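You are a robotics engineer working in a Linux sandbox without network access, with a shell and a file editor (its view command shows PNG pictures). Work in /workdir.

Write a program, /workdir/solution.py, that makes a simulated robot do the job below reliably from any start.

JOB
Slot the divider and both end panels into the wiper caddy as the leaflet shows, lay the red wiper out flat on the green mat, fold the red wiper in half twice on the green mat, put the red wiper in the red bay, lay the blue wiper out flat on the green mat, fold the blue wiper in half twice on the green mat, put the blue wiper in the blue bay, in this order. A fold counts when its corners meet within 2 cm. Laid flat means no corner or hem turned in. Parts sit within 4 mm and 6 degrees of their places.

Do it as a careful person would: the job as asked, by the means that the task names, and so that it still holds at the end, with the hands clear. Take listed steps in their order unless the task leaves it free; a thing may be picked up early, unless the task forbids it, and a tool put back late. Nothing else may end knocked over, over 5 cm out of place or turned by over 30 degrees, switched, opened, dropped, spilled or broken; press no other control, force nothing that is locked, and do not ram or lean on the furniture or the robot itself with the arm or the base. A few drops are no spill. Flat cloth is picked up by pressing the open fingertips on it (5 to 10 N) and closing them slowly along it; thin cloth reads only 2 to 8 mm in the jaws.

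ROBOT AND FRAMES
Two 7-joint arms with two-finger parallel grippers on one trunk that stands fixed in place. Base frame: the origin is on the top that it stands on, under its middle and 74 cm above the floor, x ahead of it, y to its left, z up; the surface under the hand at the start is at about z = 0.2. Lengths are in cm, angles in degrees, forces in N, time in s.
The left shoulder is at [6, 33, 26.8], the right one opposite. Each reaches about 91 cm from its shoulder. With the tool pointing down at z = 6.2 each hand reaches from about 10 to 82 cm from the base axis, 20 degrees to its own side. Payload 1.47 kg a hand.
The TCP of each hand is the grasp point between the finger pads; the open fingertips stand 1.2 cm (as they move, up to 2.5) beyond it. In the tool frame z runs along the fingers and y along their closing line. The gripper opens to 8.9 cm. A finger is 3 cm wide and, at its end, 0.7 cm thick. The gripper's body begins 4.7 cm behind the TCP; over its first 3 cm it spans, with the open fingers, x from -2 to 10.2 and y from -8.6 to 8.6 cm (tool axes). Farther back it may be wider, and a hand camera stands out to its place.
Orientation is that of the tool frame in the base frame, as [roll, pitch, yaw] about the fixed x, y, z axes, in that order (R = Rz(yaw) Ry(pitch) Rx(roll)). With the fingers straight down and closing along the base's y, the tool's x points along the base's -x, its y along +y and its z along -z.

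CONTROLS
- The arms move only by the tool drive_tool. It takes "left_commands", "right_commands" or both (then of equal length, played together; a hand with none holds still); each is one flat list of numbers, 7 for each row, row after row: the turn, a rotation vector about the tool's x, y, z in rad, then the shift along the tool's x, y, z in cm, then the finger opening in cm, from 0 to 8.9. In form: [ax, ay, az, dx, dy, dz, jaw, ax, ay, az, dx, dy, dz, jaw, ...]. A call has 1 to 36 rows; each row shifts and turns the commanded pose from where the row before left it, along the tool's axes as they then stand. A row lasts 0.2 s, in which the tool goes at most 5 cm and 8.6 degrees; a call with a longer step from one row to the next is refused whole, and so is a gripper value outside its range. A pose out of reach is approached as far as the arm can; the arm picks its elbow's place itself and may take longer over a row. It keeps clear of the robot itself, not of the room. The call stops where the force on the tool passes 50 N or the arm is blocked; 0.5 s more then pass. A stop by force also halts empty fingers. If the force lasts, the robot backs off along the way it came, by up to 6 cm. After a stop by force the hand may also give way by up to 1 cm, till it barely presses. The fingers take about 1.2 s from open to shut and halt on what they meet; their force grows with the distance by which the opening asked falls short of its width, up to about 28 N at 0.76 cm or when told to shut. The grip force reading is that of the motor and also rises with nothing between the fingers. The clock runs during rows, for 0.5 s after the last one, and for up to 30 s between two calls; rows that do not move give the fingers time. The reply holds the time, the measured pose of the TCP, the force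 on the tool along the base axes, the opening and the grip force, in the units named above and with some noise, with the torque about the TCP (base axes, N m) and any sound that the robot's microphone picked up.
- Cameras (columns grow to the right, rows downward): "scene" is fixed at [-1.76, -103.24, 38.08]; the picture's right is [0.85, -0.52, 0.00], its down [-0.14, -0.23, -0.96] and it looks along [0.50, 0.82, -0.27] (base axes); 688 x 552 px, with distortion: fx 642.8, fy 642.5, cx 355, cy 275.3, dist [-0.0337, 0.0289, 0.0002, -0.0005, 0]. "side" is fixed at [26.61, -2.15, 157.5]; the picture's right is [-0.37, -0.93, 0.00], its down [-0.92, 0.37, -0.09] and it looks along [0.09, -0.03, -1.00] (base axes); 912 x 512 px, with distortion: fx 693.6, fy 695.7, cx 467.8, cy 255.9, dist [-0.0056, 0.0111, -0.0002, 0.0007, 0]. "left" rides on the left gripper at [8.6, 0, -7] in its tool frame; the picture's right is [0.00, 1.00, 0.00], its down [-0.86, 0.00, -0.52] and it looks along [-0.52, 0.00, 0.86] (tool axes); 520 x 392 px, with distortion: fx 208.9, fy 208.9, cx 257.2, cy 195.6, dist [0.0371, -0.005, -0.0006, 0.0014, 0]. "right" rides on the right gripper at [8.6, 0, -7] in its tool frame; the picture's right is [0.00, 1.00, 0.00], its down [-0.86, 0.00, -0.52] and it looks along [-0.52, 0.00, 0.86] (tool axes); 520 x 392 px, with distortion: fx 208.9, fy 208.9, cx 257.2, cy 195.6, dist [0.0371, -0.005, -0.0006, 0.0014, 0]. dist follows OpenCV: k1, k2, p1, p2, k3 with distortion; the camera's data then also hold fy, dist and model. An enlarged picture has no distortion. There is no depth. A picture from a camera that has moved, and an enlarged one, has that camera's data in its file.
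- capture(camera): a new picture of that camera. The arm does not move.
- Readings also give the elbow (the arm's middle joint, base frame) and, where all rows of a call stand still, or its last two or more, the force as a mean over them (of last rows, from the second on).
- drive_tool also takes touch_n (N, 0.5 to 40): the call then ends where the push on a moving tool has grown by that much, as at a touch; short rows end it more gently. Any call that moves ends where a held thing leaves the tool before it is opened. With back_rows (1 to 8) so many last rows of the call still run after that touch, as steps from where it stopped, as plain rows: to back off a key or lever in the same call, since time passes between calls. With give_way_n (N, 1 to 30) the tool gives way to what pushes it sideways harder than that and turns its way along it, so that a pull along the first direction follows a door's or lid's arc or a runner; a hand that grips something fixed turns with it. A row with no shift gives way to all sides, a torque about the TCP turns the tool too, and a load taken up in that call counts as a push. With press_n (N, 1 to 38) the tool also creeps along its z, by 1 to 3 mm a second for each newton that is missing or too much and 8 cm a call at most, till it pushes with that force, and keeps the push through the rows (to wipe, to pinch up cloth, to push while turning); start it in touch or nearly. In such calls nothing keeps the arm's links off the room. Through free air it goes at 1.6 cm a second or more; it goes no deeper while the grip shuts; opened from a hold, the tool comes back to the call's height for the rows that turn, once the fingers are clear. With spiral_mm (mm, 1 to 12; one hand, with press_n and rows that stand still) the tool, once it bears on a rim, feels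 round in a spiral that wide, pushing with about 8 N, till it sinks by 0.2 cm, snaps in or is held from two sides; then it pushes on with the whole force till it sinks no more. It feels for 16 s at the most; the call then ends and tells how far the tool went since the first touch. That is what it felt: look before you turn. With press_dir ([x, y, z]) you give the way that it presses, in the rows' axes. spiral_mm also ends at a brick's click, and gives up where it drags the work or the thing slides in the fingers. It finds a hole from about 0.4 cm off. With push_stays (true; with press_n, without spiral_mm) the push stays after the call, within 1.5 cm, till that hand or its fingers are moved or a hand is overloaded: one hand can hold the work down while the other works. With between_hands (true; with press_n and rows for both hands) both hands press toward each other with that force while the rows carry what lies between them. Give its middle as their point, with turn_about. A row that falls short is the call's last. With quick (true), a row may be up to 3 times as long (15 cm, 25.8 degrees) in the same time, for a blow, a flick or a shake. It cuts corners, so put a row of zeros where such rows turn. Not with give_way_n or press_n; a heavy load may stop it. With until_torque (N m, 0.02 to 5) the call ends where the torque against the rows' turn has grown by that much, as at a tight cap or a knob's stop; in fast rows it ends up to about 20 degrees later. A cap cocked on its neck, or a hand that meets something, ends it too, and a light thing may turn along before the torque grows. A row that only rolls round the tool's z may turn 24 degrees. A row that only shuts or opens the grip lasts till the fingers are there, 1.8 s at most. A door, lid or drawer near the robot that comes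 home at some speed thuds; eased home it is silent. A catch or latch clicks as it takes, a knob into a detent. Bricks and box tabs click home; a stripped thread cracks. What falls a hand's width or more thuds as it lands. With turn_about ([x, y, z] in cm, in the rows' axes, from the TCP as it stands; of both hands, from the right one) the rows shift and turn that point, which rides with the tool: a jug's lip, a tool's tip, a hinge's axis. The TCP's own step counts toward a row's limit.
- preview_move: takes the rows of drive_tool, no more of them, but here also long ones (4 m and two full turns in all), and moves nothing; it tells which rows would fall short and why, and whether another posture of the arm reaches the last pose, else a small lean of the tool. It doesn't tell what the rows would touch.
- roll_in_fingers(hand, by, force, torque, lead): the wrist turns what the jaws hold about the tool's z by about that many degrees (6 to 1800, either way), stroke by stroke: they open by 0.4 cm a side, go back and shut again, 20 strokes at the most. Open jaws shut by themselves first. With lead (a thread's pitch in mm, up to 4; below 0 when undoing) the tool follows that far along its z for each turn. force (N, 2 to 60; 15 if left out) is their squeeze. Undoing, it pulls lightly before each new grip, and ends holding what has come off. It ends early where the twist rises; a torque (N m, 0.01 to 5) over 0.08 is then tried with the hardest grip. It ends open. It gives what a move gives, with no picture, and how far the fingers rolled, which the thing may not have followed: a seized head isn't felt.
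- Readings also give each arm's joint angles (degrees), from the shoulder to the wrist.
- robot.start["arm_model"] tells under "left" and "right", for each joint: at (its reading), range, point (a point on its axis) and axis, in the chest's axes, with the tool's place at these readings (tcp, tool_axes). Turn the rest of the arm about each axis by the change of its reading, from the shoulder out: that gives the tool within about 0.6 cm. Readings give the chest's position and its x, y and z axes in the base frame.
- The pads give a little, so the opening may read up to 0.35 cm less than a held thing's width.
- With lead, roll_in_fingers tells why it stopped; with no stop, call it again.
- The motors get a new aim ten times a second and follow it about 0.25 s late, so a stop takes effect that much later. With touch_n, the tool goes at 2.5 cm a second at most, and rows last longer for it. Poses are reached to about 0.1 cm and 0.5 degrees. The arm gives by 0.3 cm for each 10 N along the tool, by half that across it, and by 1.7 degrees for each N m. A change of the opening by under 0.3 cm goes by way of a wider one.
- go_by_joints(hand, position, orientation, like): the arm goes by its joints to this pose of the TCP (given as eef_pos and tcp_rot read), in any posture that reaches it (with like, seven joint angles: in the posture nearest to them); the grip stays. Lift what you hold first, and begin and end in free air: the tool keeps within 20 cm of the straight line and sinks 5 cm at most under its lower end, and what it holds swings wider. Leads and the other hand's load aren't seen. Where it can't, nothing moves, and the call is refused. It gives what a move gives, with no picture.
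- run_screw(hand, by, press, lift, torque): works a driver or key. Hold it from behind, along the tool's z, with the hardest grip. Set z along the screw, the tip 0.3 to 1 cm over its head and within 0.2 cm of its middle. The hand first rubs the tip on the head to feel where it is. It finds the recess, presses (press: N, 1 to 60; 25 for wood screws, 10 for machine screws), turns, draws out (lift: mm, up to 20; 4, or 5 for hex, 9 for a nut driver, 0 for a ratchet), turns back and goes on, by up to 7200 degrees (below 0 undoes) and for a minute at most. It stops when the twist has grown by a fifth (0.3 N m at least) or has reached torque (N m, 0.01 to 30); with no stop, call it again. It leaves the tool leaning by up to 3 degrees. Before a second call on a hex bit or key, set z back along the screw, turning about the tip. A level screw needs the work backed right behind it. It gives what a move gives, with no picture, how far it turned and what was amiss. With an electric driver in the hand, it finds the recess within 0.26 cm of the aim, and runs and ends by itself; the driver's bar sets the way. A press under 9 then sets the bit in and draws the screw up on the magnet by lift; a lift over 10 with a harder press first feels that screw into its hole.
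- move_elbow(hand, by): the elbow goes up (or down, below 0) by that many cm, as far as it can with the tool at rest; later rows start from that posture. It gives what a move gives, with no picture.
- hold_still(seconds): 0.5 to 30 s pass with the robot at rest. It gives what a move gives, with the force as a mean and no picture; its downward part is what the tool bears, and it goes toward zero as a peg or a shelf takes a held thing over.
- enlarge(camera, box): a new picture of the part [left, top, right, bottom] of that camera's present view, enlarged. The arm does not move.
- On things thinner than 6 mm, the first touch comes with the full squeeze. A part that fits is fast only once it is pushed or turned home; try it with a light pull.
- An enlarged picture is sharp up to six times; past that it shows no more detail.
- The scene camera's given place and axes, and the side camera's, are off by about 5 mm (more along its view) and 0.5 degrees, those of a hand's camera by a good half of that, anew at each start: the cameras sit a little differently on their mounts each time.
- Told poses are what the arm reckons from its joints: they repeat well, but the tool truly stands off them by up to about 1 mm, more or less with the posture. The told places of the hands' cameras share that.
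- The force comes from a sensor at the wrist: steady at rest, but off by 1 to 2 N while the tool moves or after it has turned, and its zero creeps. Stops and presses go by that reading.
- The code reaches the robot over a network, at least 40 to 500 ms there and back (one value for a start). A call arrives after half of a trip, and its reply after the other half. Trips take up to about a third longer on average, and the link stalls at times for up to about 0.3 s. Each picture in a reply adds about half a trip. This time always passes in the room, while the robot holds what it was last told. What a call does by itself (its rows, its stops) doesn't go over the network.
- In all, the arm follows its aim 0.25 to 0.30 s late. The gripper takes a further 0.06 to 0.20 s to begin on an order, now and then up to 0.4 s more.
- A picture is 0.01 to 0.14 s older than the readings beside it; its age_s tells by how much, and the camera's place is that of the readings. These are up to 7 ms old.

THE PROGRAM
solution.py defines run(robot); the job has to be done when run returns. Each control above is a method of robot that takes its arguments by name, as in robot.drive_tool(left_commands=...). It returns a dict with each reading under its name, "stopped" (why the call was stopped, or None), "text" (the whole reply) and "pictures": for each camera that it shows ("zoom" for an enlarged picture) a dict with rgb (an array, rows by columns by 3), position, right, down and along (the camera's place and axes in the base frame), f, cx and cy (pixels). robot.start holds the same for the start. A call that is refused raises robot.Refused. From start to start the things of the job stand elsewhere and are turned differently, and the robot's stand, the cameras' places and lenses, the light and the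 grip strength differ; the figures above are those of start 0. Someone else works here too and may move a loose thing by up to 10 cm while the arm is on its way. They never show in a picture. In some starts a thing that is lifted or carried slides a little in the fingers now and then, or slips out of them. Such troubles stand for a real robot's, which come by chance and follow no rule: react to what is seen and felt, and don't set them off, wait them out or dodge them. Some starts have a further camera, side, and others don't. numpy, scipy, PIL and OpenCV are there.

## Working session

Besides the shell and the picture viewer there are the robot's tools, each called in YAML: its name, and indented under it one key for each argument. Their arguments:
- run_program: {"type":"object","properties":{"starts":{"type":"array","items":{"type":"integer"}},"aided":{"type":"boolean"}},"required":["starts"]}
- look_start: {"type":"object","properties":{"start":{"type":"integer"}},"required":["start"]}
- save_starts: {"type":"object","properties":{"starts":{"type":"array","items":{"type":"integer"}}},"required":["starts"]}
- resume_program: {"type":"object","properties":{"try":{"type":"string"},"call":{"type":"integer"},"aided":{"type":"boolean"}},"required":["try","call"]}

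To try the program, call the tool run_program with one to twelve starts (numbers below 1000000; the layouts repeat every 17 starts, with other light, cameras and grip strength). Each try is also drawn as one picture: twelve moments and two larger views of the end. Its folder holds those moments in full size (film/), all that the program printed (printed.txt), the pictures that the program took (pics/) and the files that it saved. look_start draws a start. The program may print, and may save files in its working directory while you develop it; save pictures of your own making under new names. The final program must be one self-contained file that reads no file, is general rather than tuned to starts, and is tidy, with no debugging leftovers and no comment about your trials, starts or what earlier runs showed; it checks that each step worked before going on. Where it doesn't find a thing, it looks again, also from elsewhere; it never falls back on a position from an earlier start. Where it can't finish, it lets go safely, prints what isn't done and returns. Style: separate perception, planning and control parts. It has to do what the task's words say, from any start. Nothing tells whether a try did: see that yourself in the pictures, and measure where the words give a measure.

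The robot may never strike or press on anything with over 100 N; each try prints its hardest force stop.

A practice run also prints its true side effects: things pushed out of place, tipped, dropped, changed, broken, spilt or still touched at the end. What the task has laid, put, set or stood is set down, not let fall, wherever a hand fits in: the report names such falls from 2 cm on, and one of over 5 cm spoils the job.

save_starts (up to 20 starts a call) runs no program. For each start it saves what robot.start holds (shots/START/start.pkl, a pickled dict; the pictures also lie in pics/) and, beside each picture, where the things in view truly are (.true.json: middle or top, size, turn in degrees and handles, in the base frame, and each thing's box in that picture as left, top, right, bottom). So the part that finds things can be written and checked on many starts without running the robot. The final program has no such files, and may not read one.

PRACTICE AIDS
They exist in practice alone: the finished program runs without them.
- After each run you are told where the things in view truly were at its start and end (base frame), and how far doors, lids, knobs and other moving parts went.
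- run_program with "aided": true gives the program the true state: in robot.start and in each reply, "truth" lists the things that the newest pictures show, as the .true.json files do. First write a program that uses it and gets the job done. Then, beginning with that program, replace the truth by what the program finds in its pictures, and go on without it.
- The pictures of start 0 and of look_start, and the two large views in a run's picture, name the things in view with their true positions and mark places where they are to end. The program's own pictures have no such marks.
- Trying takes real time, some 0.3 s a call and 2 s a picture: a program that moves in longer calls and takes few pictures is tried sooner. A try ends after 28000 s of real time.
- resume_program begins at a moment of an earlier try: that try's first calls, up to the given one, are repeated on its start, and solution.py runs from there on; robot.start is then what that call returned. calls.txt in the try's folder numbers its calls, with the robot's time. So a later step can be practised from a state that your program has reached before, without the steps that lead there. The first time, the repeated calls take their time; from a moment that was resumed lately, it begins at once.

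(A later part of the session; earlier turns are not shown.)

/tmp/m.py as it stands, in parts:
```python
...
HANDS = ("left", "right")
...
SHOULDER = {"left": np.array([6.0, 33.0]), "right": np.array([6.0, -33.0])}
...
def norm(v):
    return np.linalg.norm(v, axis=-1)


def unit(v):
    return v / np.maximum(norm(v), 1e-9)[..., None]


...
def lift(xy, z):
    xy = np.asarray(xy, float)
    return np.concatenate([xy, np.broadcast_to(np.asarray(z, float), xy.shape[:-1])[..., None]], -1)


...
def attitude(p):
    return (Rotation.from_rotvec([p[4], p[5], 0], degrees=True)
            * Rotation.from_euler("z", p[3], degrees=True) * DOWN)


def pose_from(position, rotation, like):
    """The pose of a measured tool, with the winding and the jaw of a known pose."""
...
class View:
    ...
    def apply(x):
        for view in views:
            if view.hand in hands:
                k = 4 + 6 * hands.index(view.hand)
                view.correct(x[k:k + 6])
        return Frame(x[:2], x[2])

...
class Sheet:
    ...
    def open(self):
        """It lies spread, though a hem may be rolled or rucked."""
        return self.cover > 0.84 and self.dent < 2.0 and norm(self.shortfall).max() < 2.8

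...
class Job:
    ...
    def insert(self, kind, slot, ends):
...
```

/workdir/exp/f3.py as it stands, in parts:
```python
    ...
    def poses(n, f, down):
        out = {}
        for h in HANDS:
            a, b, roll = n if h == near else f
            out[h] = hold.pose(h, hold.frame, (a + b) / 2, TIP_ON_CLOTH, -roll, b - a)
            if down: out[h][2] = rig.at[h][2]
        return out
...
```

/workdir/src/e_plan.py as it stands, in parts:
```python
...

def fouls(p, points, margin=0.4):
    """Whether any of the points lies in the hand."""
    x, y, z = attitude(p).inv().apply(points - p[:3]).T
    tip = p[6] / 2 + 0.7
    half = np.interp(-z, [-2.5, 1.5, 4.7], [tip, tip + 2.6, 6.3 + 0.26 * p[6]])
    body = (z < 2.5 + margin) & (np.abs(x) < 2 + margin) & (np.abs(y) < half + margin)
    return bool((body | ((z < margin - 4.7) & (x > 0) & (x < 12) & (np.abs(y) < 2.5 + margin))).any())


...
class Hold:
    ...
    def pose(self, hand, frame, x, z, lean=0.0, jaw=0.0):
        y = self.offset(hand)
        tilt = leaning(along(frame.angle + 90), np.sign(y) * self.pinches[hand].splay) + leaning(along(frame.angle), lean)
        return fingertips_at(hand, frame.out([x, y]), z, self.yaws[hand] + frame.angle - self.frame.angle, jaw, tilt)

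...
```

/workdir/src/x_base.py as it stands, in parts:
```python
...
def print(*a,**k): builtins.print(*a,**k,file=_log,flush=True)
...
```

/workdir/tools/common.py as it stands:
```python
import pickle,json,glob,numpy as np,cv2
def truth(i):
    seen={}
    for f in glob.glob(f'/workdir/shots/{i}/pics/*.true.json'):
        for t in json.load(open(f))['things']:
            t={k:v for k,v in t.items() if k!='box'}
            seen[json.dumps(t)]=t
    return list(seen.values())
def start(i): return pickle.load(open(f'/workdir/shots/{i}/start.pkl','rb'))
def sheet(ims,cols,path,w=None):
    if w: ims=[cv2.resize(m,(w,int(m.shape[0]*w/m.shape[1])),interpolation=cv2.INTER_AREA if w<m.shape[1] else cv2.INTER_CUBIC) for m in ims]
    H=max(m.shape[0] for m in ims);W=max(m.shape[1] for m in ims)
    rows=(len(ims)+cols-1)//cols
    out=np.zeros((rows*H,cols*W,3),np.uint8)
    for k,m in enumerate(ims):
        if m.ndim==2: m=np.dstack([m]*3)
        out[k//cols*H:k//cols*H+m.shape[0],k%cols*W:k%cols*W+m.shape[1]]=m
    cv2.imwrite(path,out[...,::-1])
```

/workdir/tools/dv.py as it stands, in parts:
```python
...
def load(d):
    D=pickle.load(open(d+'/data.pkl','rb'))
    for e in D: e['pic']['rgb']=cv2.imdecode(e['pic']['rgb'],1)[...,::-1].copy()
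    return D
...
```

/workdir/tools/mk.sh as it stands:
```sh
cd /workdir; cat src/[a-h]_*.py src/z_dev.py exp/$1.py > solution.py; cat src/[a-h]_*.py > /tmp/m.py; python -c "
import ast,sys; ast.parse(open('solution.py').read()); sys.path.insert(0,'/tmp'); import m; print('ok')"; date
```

```bash
cd /workdir; cat > /tmp/q2.py <<'E'
import pickle,glob,numpy as np
np.set_printoptions(precision=0,suppress=True,linewidth=220)
for s in (2,3,4,5,6,7,9,12):
    C=pickle.load(open(f'runs/028_start{s}/calls.pkl','rb'))
    for i,(tag,opt,r) in enumerate(C):
        st=r['stopped']
        if st and ('other arm' in st):
            print('==',s,tag,st[:50])
            for t,o,q in C[i-1:i+1]:
                for h in ('left','right'): print('  ',round(q['t'],1),h[0],np.array(q[h+'_eef_pos']),np.array(q[h+'_tcp_rot']),'j',round(q[h+'_opening'],1),np.array(q[h+'_joint angles']),np.array(q[h+'_elbow']))
E
python /tmp/q2.py; python -c "
import pickle;s=pickle.load(open('/workdir/shots/0/start.pkl','rb'));import pprint;pprint.pprint(s['arm_model']['left'],width=200)"
```

```text
== 2 let_go stopped in row 2 (right hand): the force on the to
   210.2 l [39. 35.  9.] [177.   4.  53.] j 4.2 [  0. -11.  -6. 155.   7.  36.  41.] [ 6. 34. 57.]
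   210.2 r [32. 22.  9.] [-179.   -4.   57.] j 4.4 [ 40.  37.  30.  96. -22.  50.  22.] [ 21. -17.  48.]
   211.4 l [40. 36. 12.] [176.   6.  53.] j 4.2 [ -0. -15.  -8. 151.   7.  45.  40.] [ 3. 34. 56.]
   211.4 r [33. 23. 13.] [-179.   -9.   56.] j 4.4 [ 40.  33.  30.  97. -23.  46.  23.] [ 19. -18.  49.]
== 2 spread stopped in row 3 (left hand): the force on the too
   338.0 l [50. 24. 29.] [-178.    2.  109.] j 0.5 [-26.  -6.  34. 111.   6.  74. 116.] [ 8. 31. 56.]
   338.0 r [51.  8. 29.] [-179.    0.   84.] j 0.3 [ 15.  34.  43.  67. -22.  87. -30.] [ 24. -24.  49.]
   339.3 l [50. 24. 29.] [-179.    1.  109.] j 0.5 [-26.  -6.  35. 112.   5.  74. 116.] [ 8. 31. 56.]
   339.3 r [51.  8. 29.] [-179.    0.   84.] j 0.3 [ 15.  34.  43.  67. -22.  87. -30.] [ 24. -25.  49.]
== 2 let_go stopped in row 2 (left hand): the force on the too
   532.6 l [47.  5.  3.] [178.   4. 159.] j 0.4 [ 161.  -38. -124.  121.  -52.   45. -130.] [27. 36. 48.]
   532.6 r [27.  6.  4.] [180.  -3.  16.] j 3.6 [ 18.  20.  43. 134. -30.  33.  69.] [ 18. -25.  53.]
   533.7 l [47.  5.  3.] [178.   4. 159.] j 0.4 [ 161.  -39. -123.  121.  -52.   45. -129.] [27. 36. 48.]
   533.7 r [27.  7.  4.] [180.  -4.  16.] j 3.6 [ 19.  20.  43. 134. -31.  32.  70.] [ 18. -25.  53.]
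== 2 let_go stopped in row 3 (right hand): the force on the to
   536.2 l [47.  5.  3.] [178.   3. 159.] j 3.5 [ 161.  -39. -123.  121.  -53.   45. -129.] [27. 36. 48.]
   536.2 r [27.  6.  4.] [180.  -3.  16.] j 3.6 [ 18.  20.  43. 134. -30.  33.  69.] [ 18. -25.  53.]
   537.5 l [48.  5. 11.] [177.  10. 159.] j 3.5 [ 150.  -27. -111.  125.  -46.   44. -133.] [22. 36. 52.]
   537.5 r [28.  8.  7.] [-180.  -13.   16.] j 3.6 [ 22.  13.  41. 136. -38.  30.  78.] [ 14. -26.  54.]
== 4 let_go stopped in row 4 (left hand): the arm was blocked 
   222.0 l [31. 14.  8.] [178.  -2. -31.] j 0.3 [ 30. -14.   6. 161.   6.  31.   0.] [ 4. 34. 56.]
   222.0 r [36.  4.  8.] [179.   0. -68.] j 0.8 [ 63.  15. -13. 124.   6.  42. 114.] [ 13. -22.  54.]
   223.3 l [31. 14. 13.] [177.  -2. -30.] j 0.3 [ 31. -23.   6. 158.   7.  42.   0.] [-0. 36. 56.]
   223.3 r [36.  5. 13.] [-180.    2.  -69.] j 0.3 [ 63.   9. -13. 123.   5.  47. 116.] [ 12. -25.  55.]
== 4 spread stopped in row 13 (left hand): the force on the to
   367.2 l [25.  1. 31.] [-180.  -12.    0.] j 8.8 [ 24. -31.  33. 129.   7.  71.  52.] [-5. 35. 54.]
   367.2 r [ 32. -54.  32.] [180.   0.  37.] j 8.8 [ 48. -65. -48. 124. -44. 105. -29.] [ -8. -54.  42.]
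   370.8 l [39. -8. 14.] [178.  -1.  -7.] j 4.2 [ 17.  18.  36. 113. -13.  50.  53.] [18. 26. 53.]
   370.8 r [ 31. -13.  15.] [-177.    3.   -6.] j 4.2 [ 68. -27. -33. 153. -13.  51.  53.] [  5. -43.  55.]
== 5 spread stopped in row 3 (left hand): the force on the too
   319.3 l [51. 11. 30.] [179.   0. -93.] j 0.2 [ 22.   6.   4.  99.  -1.  77. -67.] [13. 30. 55.]
   319.3 r [51. -9. 30.] [180.   0. 106.] j 0.4 [ 14.   7.  16.  98.  -2.  75. -77.] [ 14. -30.  55.]
   320.6 l [51. 11. 30.] [179.   0. -94.] j 0.2 [ 21.   6.   4.  99.  -0.  77. -68.] [13. 30. 55.]
   320.6 r [51. -9. 30.] [180.   0. 106.] j 0.4 [ 13.   7.  15.  98.  -2.  76. -77.] [ 14. -30.  55.]
== 6 spread stopped in row 5 (right hand): the force on the to
   227.3 l [38. 37.  7.] [177.   3.  39.] j 0.2 [ 68. -55. -82. 153. -62.  60.  74.] [ 2. 57. 44.]
   227.3 r [28. 28.  7.] [-178.   -1.   32.] j 0.2 [-88. -49. 148.  78.  29.  59.  23.] [ 8. -8. 43.]
   229.5 l [36. 35. 12.] [177.   4.  52.] j 0.2 [ 75. -87. -70. 151. -68.  93. 100.] [ 3. 62. 30.]
   229.5 r [29. 24. 13.] [-178.   -1.   44.] j 0.2 [-87. -37. 146.  88.  24.  60.   9.] [  8. -12.  47.]
== 6 let_go stopped in row 3 (left hand): the force on the too
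   400.0 l [36. 38.  7.] [178.   3.  38.] j 0.3 [ 72. -97. -80. 152. -81. 100.  82.] [ 2. 62. 24.]
   400.0 r [27. 31.  7.] [-178.   -2.   19.] j 0.3 [ 39.  64.  58.  71. -55.  70.  78.] [ 25. -12.  37.]
   403.0 l [36. 38. 10.] [176.   3.  36.] j 0.3 [  72. -102.  -74.  152.  -78.  104.   81.] [ 2. 62. 22.]
   403.0 r [26. 31. 10.] [-178.   -0.   18.] j 0.3 [100.  54. -45.  72.  40.  67.  35.] [ 5. -7. 41.]
== 7 fold_again stopped in row 29 (left hand): the force on the to
   616.9 l [32. 54. 32.] [-180.    0.   91.] j 8.9 [  5. -35. -32. 128. -18.  83.  70.] [-7. 37. 53.]
   616.9 r [22. -7. 31.] [180. -13. -90.] j 8.9 [ 92. -27. -24. 125. -14.  92. 162.] [  8. -42.  55.]
   624.2 l [27. 14. 19.] [-174.   -4. -100.] j 5.1 [ 72. -48. -28. 160. -25.  59. -37.] [ 3. 52. 50.]
   624.2 r [22. -1. 18.] [-180.    4.  -13.] j 5.0 [105. -24. -42. 142. -14.  57.  86.] [ 12. -40.  55.]
== 9 spread stopped in row 2 (left hand): the arm was blocked 
   361.5 l [ 30. -19.   4.] [180.   2.  68.] j 0.3 [-70. -51. 124. 101.  52.  56. 101.] [ 2.  8. 43.]
   361.5 r [ 27. -29.   4.] [ 179.    1. -112.] j 0.4 [ -5. -30.  26. 180.  28.  30. 105.] [ -4. -30.  55.]
   362.7 l [ 30. -19.   5.] [180.   2.  68.] j 0.3 [-69. -50. 123. 101.  52.  58. 101.] [ 1.  9. 43.]
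   362.7 r [ 26. -29.   5.] [ 179.    1. -112.] j 0.4 [ -5. -34.  25. 180.  28.  35. 105.] [ -6. -30.  54.]
== 12 spread stopped in row 2 (left hand): the arm was blocked 
   214.2 l [30. 21.  4.] [-179.    1.  143.] j 0.3 [ 28. -15.  -2. 171.   3.  23. 166.] [ 4. 34. 56.]
   214.2 r [38. 14.  4.] [-179.    2.  -45.] j 0.3 [ 48.  33.   9. 106.  -5.  41. 103.] [ 19. -17.  49.]
   215.1 l [30. 21.  4.] [-178.    2.  143.] j 0.3 [ 27. -16.  -2. 171.   3.  24. 166.] [ 3. 35. 56.]
   215.1 r [38. 14.  4.] [-179.    2.  -45.] j 0.3 [ 48.  32.   9. 106.  -4.  41. 103.] [ 19. -18.  49.]
== 12 spread stopped in row 3 (left hand): the force on the too
   382.1 l [20. 14. 30.] [-172.    2.   89.] j 0.2 [ 72. -48. -17. 142.  -5.  87. 150.] [ 2. 51. 50.]
   382.1 r [20. -2. 30.] [-173.    1.   81.] j 0.3 [101. -31. -32. 129.  -9.  80.  -6.] [ 11. -43.  54.]
   383.2 l [20. 14. 30.] [-173.    2.   89.] j 0.2 [ 72. -48. -16. 142.  -5.  87. 150.] [ 2. 51. 50.]
   383.2 r [20. -2. 30.] [-173.    1.   81.] j 0.3 [101. -30. -32. 129.  -8.  80.  -6.] [ 11. -43.  54.]
{'at': [50.12, -17.4, -12.19, 116.3, -3.67, 80.76, -140.93],
 'axis': [[0.0, 0.0, -1.0], [0.7674, 0.6411, 0.0], [0.1917, -0.2294, -0.9543], [0.621, 0.7813, -0.0631], [-0.7663, 0.622, 0.1608], [0.6302, 0.7764, 0.0], [0.0001, -0.0001, 1.0]],
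 'point': [[6.0, 33.0, 0.0], [6.0, 33.0, 0.0], [0.38, 39.72, 27.96], [4.37, 36.68, 29.5], [31.9, 14.97, 31.63], [31.9, 14.97, 31.63], [37.8, 10.18, 21.92]],
 'range': [[-175.0, 175.0], [-116.0, 118.0], [-175.0, 175.0], [-3.0, 181.0], [-175.0, 175.0], [-95.0, 178.0], [-175.0, 175.0]],
 'slides': [False, False, False, False, False, False, False],
 'tcp': [37.8, 10.19, 6.94],
 'tool_axes': [[-1.0, 0.0, 0.0001], [0.0, 1.0, 0.0001], [-0.0001, 0.0001, -1.0]]}
```

```bash
cd /workdir; grep -B4 -A3 "held thing left" runs/028_start2/log.txt | sed -n 1,8p | cut -c1-170; grep -B4 -A3 "held thing left" runs/028_start5/log.txt | sed -n 1,8p | cut -c1-170; python - <<'E'
import pickle,numpy as np
C=pickle.load(open('/workdir/runs/028_start14/calls.pkl','rb'))
for t,o,q in C:
    if 124<q['t']<156: print(round(q['t'],1),t,o,np.round(q['right_eef_pos'],1).tolist(),np.round(q['right_tcp_rot']).tolist(),np.round(q['right_force']).tolist(),q['right_moment'],q['right_opening'],(q['stopped'] or '')[:40],[ (k,v) for k,v in q.items() if 'sound' in k or 'heard' in k])
E
ls runs/028_start14/film; python tools/dv.py 3 520 028_start14:12,13
```

```text
 119.6   plan_transfer right (180, 0, 0.0) pick [22.3, 10.6, 6.7, -141.0] place [23.7, -16.0, 6.1, -90.0]
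 124.1   inspect #12 right 0.63 err [0.03, 0.11] -0.5 yaw -141
 147.5    descent 0.08 [[0.1, -0.1, -2.1], [3.0, 0.0, -1.0]]
 147.5   slot_panel True 0.08
 147.5       ! stopped in row 1 (right hand): the held thing left the tool; the commanded pose is now the measured one
 148.5   TROUBLE in insert stopped in row 1 (right hand): the held thing left the tool; the commanded pose is now the measured one
 148.5 > let_go
 152.3   is_seated #13 True score 0.60 off [0.0, 0.0] -0.4 caddy [41.49, -16.06] -0.0 TRUE ([41.5, -16.0, 3.0], -90.0) ([23.7, -16.0, 4.9], -90.0, 0)
  79.2   plan_transfer right (0, 0, 0.0) pick [37.9, -8.1, 6.7, -242.9] place [59.2, -31.0, 6.1, -269.8]
  84.9   inspect #10 right 0.54 err [0.08, -0.24] -0.1 yaw -243
 112.1    descent 0.07 [[-0.2, 0.2, -2.2], [-3.0, -2.0, 0.0]]
 112.1   slot_panel True 0.07
 112.1       ! stopped in row 1 (right hand): the held thing left the tool; the commanded pose is now the measured one
 113.2   TROUBLE in insert stopped in row 1 (right hand): the held thing left the tool; the commanded pose is now the measured one
 113.2 > let_go
 117.2   is_seated #11 True score 0.54 off [-0.08, 0.15] -0.2 caddy [41.51, -30.99] 0.1 TRUE ([41.5, -31.0, 3.0], -90.0) ([59.4, -30.9, 4.9], -90.0, 0)
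124.1 insert {} [20.5, -16.1, 6.7] [-180.0, 0.0, 27.0] [-1.0, 1.0, 0.0] [0.06, 0.03, 0.0] 0.2  []
125.2 insert {} [20.5, -16.1, 6.7] [-180.0, 0.0, 27.0] [-1.0, 1.0, -0.0] [0.02, 0.03, 0.0] 0.2  []
131.8 insert {} [24.2, -45.7, 16.4] [-179.0, -5.0, -90.0] [-1.0, 1.0, 1.0] [0.0, -0.01, 0.04] 0.2 stopped in row 29 (right hand): the forc []
133.9 let_go {} [24.2, -45.7, 31.9] [-179.0, -5.0, -90.0] [0.0, 0.0, 0.0] [-0.01, -0.02, 0.02] 0.0  []
138.1 let_go {} [37.6, -6.4, 32.0] [-179.0, -5.0, -90.0] [-0.0, 0.0, 0.0] [0.0, -0.02, 0.02] 0.0  []
146.0 let_go {'touch_n': 6.0} [37.6, -6.2, 14.3] [-179.0, -5.0, -90.0] [0.0, 0.0, -0.0] [-0.03, 0.01, 0.0] 0.0  []
151.0 let_go {'touch_n': 6.0} [37.5, -6.2, 3.4] [-179.0, -5.0, -90.0] [-0.0, -0.0, -0.0] [0.02, -0.02, 0.0] 0.0  []
153.7 let_go {} [37.5, -6.2, 3.4] [-179.0, -5.0, -90.0] [0.0, 0.0, 0.0] [-0.02, 0.01, 0.0] 3.48  []
154.9 let_go {} [37.4, -6.2, 15.1] [-179.0, -5.0, -90.0] [0.0, -0.0, 0.0] [0.02, 0.0, -0.01] 3.48  []
00_0s.png
01_23s.png
02_39s.png
03_65s.png
04_90s.png
05_107s.png
06_146s.png
07_173s.png
08_216s.png
09_279s.png
10_327s.png
11_398s.png
2
```

View /workdir/v/a.png

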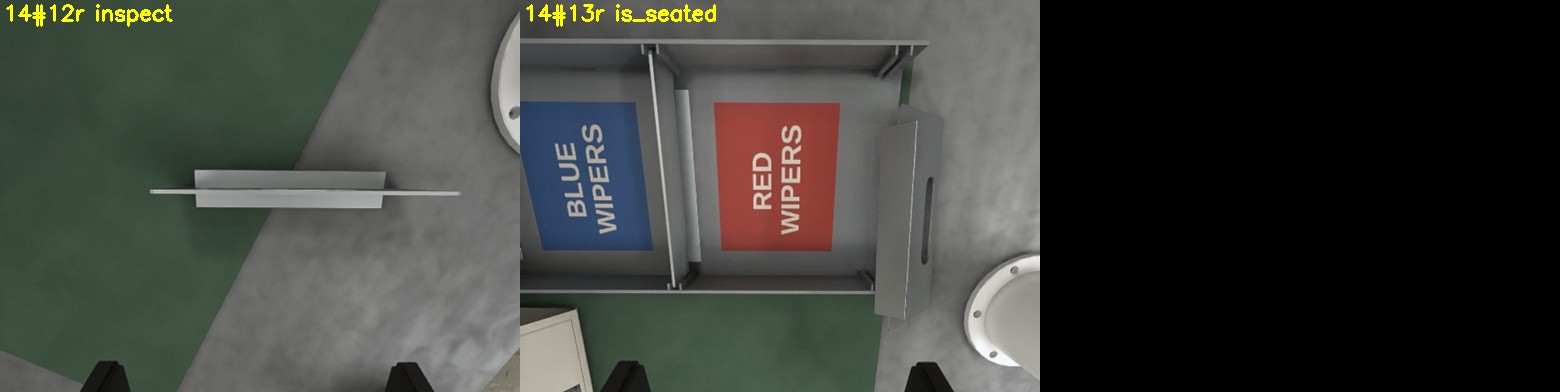

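```bash
cd /workdir; python - <<'E'
s=open('src/e_plan.py').read()
new='''def arm_balls(hand, p):
    """Centres and radii of balls that enclose the hand, the wrist and half of the forearm."""
    body, shoulder = 3.0 + 0.26 * p[6], lift(SHOULDER[hand], 26.8)
    balls = np.array([(0, 0, 0, 1.6 + p[6] / 2), (0, body, -6.5, 3.4), (0, -body, -6.5, 3.4), (4.5, 0, -7, 3.2),
                      (9, 0, -7.5, 3.2), (0, 0, -13, 5.2), (0, 0, -19, 5.2), (0, 0, -25, 5.2)])
    centres = p[:3] + attitude(p).apply(balls[:, :3])
    finger, back = unit(p[:3] - centres[-1]), shoulder - centres[-1]
    wrist = centres[-1] + 7.6 * unit(back - (back @ finger) * finger)
    elbow = (wrist + shoulder) / 2 + [0, 0, np.sqrt(max(0.0, 32.5 ** 2 - norm(wrist - shoulder) ** 2 / 4))]
    return np.vstack([centres, wrist + np.outer([0, 0.25, 0.5], elbow - wrist)]), np.append(balls[:, 3], [5.5] * 3)


def clearance(poses):
    """The least distance between the two arms at these poses."""
    (a, ra), (b, rb) = (arm_balls(hand, poses[hand]) for hand in HANDS)
    return (norm(a[:, None] - b) - ra[:, None] - rb).min()


def fouls('''
s=s.replace("def fouls(",new,1)
open('src/e_plan.py','w').write(s)
E
sh tools/mk.sh f3; cat > /tmp/q3.py <<'E'
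import pickle,glob,sys,numpy as np; sys.path.insert(0,'/tmp'); import m
from scipy.spatial.transform import Rotation as R
ok=[]
for d in sorted(glob.glob('runs/028_*')):
    C=pickle.load(open(d+'/calls.pkl','rb'))
    for i,(tag,opt,r) in enumerate(C):
        P={h:m.pose_from(r[h+'_eef_pos'],R.from_euler('xyz',r[h+'_tcp_rot'],degrees=True),m.pose((0,0),0,0,r[h+'_opening'])) for h in m.HANDS}
        (a,ra),(b,rb)=(m.arm_balls(h,P[h]) for h in m.HANDS); D=m.norm(a[:,None]-b)-ra[:,None]-rb; k=np.unravel_index(D.argmin(),D.shape)
        st=r['stopped'] or ''
        if D.min()<3 or 'other arm' in st: ok.append((round(D.min(),1),d[9:],round(r['t']),tag,tuple(map(int,k)),'HIT' if 'other arm' in st else '',round(float(max(m.norm(np.array(r[h+'_force'])[:2]) for h in m.HANDS)))))
last=None
for o in sorted(ok,key=lambda o:(o[1],o[2])):
    if o[5] or not last or last[1]!=o[1] or abs(last[0]-o[0])>.6: print(*o,end=' | '); last=o
E
python /tmp/q3.py
```

```text
ok
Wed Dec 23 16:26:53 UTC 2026
1.2 start0 235 spread (1, 4)  5 | 0.4 start0 254 spread (1, 4)  14 | 0.3 start0 255 spread (1, 4) HIT 0 | 0.8 start1 328 spread (5, 4)  8 | 0.4 start1 346 spread (5, 4) HIT 1 | 1.0 start12 200 spread (5, 5)  15 | 1.2 start12 215 spread (5, 5) HIT 1 | 1.0 start12 383 spread (1, 4) HIT 1 | 0.7 start2 210 spread (5, 4)  33 | 0.6 start2 211 let_go (5, 4) HIT 3 | -0.2 start2 212 let_go (5, 4)  4 | 1.1 start2 318 spread (5, 4)  8 | 1.2 start2 339 spread (5, 4) HIT 0 | 2.7 start2 367 spread (1, 1)  1 | -3.6 start2 515 spread (4, 4)  10 | -2.7 start2 516 spread (4, 4)  8 | -1.1 start2 531 spread (4, 4)  4 | -2.9 start2 533 spread (4, 4)  7 | -2.6 start2 534 let_go (4, 4) HIT 3 | -2.4 start2 538 let_go (4, 4) HIT 19 | -2.0 start3 199 spread (1, 4)  26 | 2.8 start3 264 spread (5, 4)  0 | -2.5 start4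 209 spread (4, 2)  14 | -2.3 start4 223 let_go (4, 2) HIT 1 | -3.2 start4 371 spread (1, 4) HIT 2 | 1.4 start4 431 spread (2, 4)  0 | -0.0 start5 226 spread (1, 4)  22 | 0.8 start5 228 let_go (2, 4)  2 | -2.9 start5 294 spread (4, 4)  3 | -2.8 start5 321 spread (4, 4) HIT 4 | -1.8 start6 214 spread (1, 4)  21 | -1.8 start6 230 spread (1, 4) HIT 2 | -0.7 start6 250 let_go (0, 4)  0 | -1.8 start6 251 let_go (1, 4)  0 | -2.0 start6 403 let_go (1, 4) HIT 2 | -0.7 start6 412 let_go (0, 4)  0 | -1.7 start6 413 let_go (1, 4)  1 | 0.8 start6 498 spread (5, 4)  0 | 1.6 start6 513 spread (5, 4)  1 | -0.2 start6 540 spread (4, 4)  1 | 1.4 start6 550 spread (4, 4)  1 | -0.5 start6 552 spread (4, 4)  1 | 3.0 start6 572 spread (4, 4)  2 | -2.6 start6 635 spread (4, 4)  14 | 0.1 start6 657 spread (4, 4)  3 | 1.4 start7 32 survey (4, 0)  2 | 2.6 start7 263 spread (4, 5)  2 | 2.0 start7 284 spread (4, 5)  2 | -3.2 start7 624 fold_again (4, 2) HIT 1 | 1.5 start9 35 survey (4, 0)  2 | 2.6 start9 271 let_go (4, 2)  0 | 0.8 start9 350 spread (5, 5)  12 | 0.8 start9 363 spread (5, 5) HIT 2 | -0.9 start9 609 spread (4, 2)  1 | 0.7 start9 612 spread (4, 2)  2 | 1.5 start9 626 spread (4, 2)  10 | 
```

```bash
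cd /workdir; ls; wc -l src/*.py exp/f3.py; cat src/a_head.py
```

```text
exp
old
pics
runs
shots
solution.py
src
start0
tools
v
   136 src/a_head.py
   191 src/b_view.py
   190 src/c_things.py
   165 src/d_cloth.py
   402 src/e_plan.py
   245 src/f_rig.py
   397 src/g_job.py
   164 src/x_base.py
   112 src/z_dev.py
    70 exp/f3.py
  2072 total
"""Assemble the wiper caddy, then flatten, fold and stow the red and the blue wiper.

Parts: geometry, perception (pictures to places), planning (places to poses),
control (poses to motion) and the job that ties them together. Units: cm, degrees, N.
"""
import contextlib
import itertools
from dataclasses import dataclass, field, replace

import cv2
import numpy as np
from scipy import ndimage, optimize
from scipy.spatial.transform import Rotation

# ---------------------------------------------------------------- robot and work pieces

HANDS = ("left", "right")
OTHER = {"left": "right", "right": "left"}
SIDE = {"left": 1, "right": -1}
SHOULDER = {"left": np.array([6.0, 33.0]), "right": np.array([6.0, -33.0])}
OPEN = 8.9
CAMERA_AT = np.array([8.6, 0.0, -7.0])
CAMERA_SLANT = 31.0

MAT_TOP = 0.2
CADDY_HALF = np.array([19.5, 9.3])
CADDY_FLOOR, CADDY_RIM = 0.6, 5.7
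SLOT_PITCH = 17.8
BAY_AT = {"red": -8.9, "blue": 8.9}
LABEL_HALF = np.array([5.5, 6.5])
PANEL_HALF, FOOT_HALF = 8.9, np.array([7.5, 1.4])
PANEL_HEIGHT = {"divider": 5.0, "end panel": 8.5}
LEAFLET_SLOPE, LEAFLET_TOP, LEAFLET_SPAN = 0.58, 27.5, (-45.0, 2.5)
WIPER = 27.5


class Trouble(Exception):
    """A step did not work out; the caller may look again and retry."""


# ---------------------------------------------------------------- geometry

DOWN = Rotation.from_euler("xyz", [180, 0, 180], degrees=True)


def norm(v):
    return np.linalg.norm(v, axis=-1)


def unit(v):
    return v / np.maximum(norm(v), 1e-9)[..., None]


def across(v):
    """The vector a quarter turn to the left of v."""
    return np.stack([-v[..., 1], v[..., 0]], -1)


def heading(v):
    return np.degrees(np.arctan2(v[..., 1], v[..., 0]))


def along(angle):
    a = np.radians(angle)
    return np.stack([np.cos(a), np.sin(a)], -1)


def wrap(angle, period=360.0):
    return (angle + period / 2) % period - period / 2


def lift(xy, z):
    xy = np.asarray(xy, float)
    return np.concatenate([xy, np.broadcast_to(np.asarray(z, float), xy.shape[:-1])[..., None]], -1)


def fit_line(points):
    """A point on and the direction of the line through the points, outliers set aside."""
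    dx, dy, x, y = cv2.fitLine(np.float32(points), cv2.DIST_HUBER, 0.05, 1e-3, 1e-3).ravel()
    return np.array([x, y], float), np.array([dx, dy], float)


def crossing(a, b):
    (p, d), (q, e) = a, b
    return p + d * ((q - p) @ across(e)) / (d @ across(e))


@dataclass
class Frame:
    """A place and a turn on the table."""
    origin: np.ndarray
    angle: float

    @property
    def axes(self):
        return np.array([along(self.angle), along(self.angle + 90)])

    def out(self, local):
        return self.origin + np.asarray(local, float) @ self.axes

    def into(self, points):
        return (np.asarray(points, float) - self.origin) @ self.axes.T


def pose(xy, z, yaw, jaw, tilt=(0.0, 0.0)):
    """[x, y, z, yaw, tilt x, tilt y, jaw]. At yaw 0 the camera is on the hand's -x side and
    the jaws close along y; yaw is not wrapped, so that it tells how the wrist is wound."""
    return np.array([xy[0], xy[1], z, yaw, tilt[0], tilt[1], jaw], float)


def leaning(direction, angle):
    """The tilt that takes the wrist toward a direction."""
    return across(np.asarray(direction, float)) * angle


def attitude(p):
    return (Rotation.from_rotvec([p[4], p[5], 0], degrees=True)
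            * Rotation.from_euler("z", p[3], degrees=True) * DOWN)


def pose_from(position, rotation, like):
    """The pose of a measured tool, with the winding and the jaw of a known pose."""
    finger = rotation.apply([0, 0, 1.0])
    axis = np.cross([0, 0, -1.0], finger)
    tilt = unit(axis) * np.degrees(np.arctan2(norm(axis), -finger[2]))
    x = (Rotation.from_rotvec(tilt, degrees=True).inv() * rotation * DOWN.inv()).apply([1.0, 0, 0])
    return pose(position, position[2], like[3] + wrap(heading(x) - like[3]), like[6], tilt)


def moved(p, xy=(0.0, 0.0), dz=0.0, z=None, jaw=None):
    q = p.copy()
    q[:2] += xy
    q[2] = q[2] + dz if z is None else z
    if jaw is not None:
        q[6] = jaw
    return q
```

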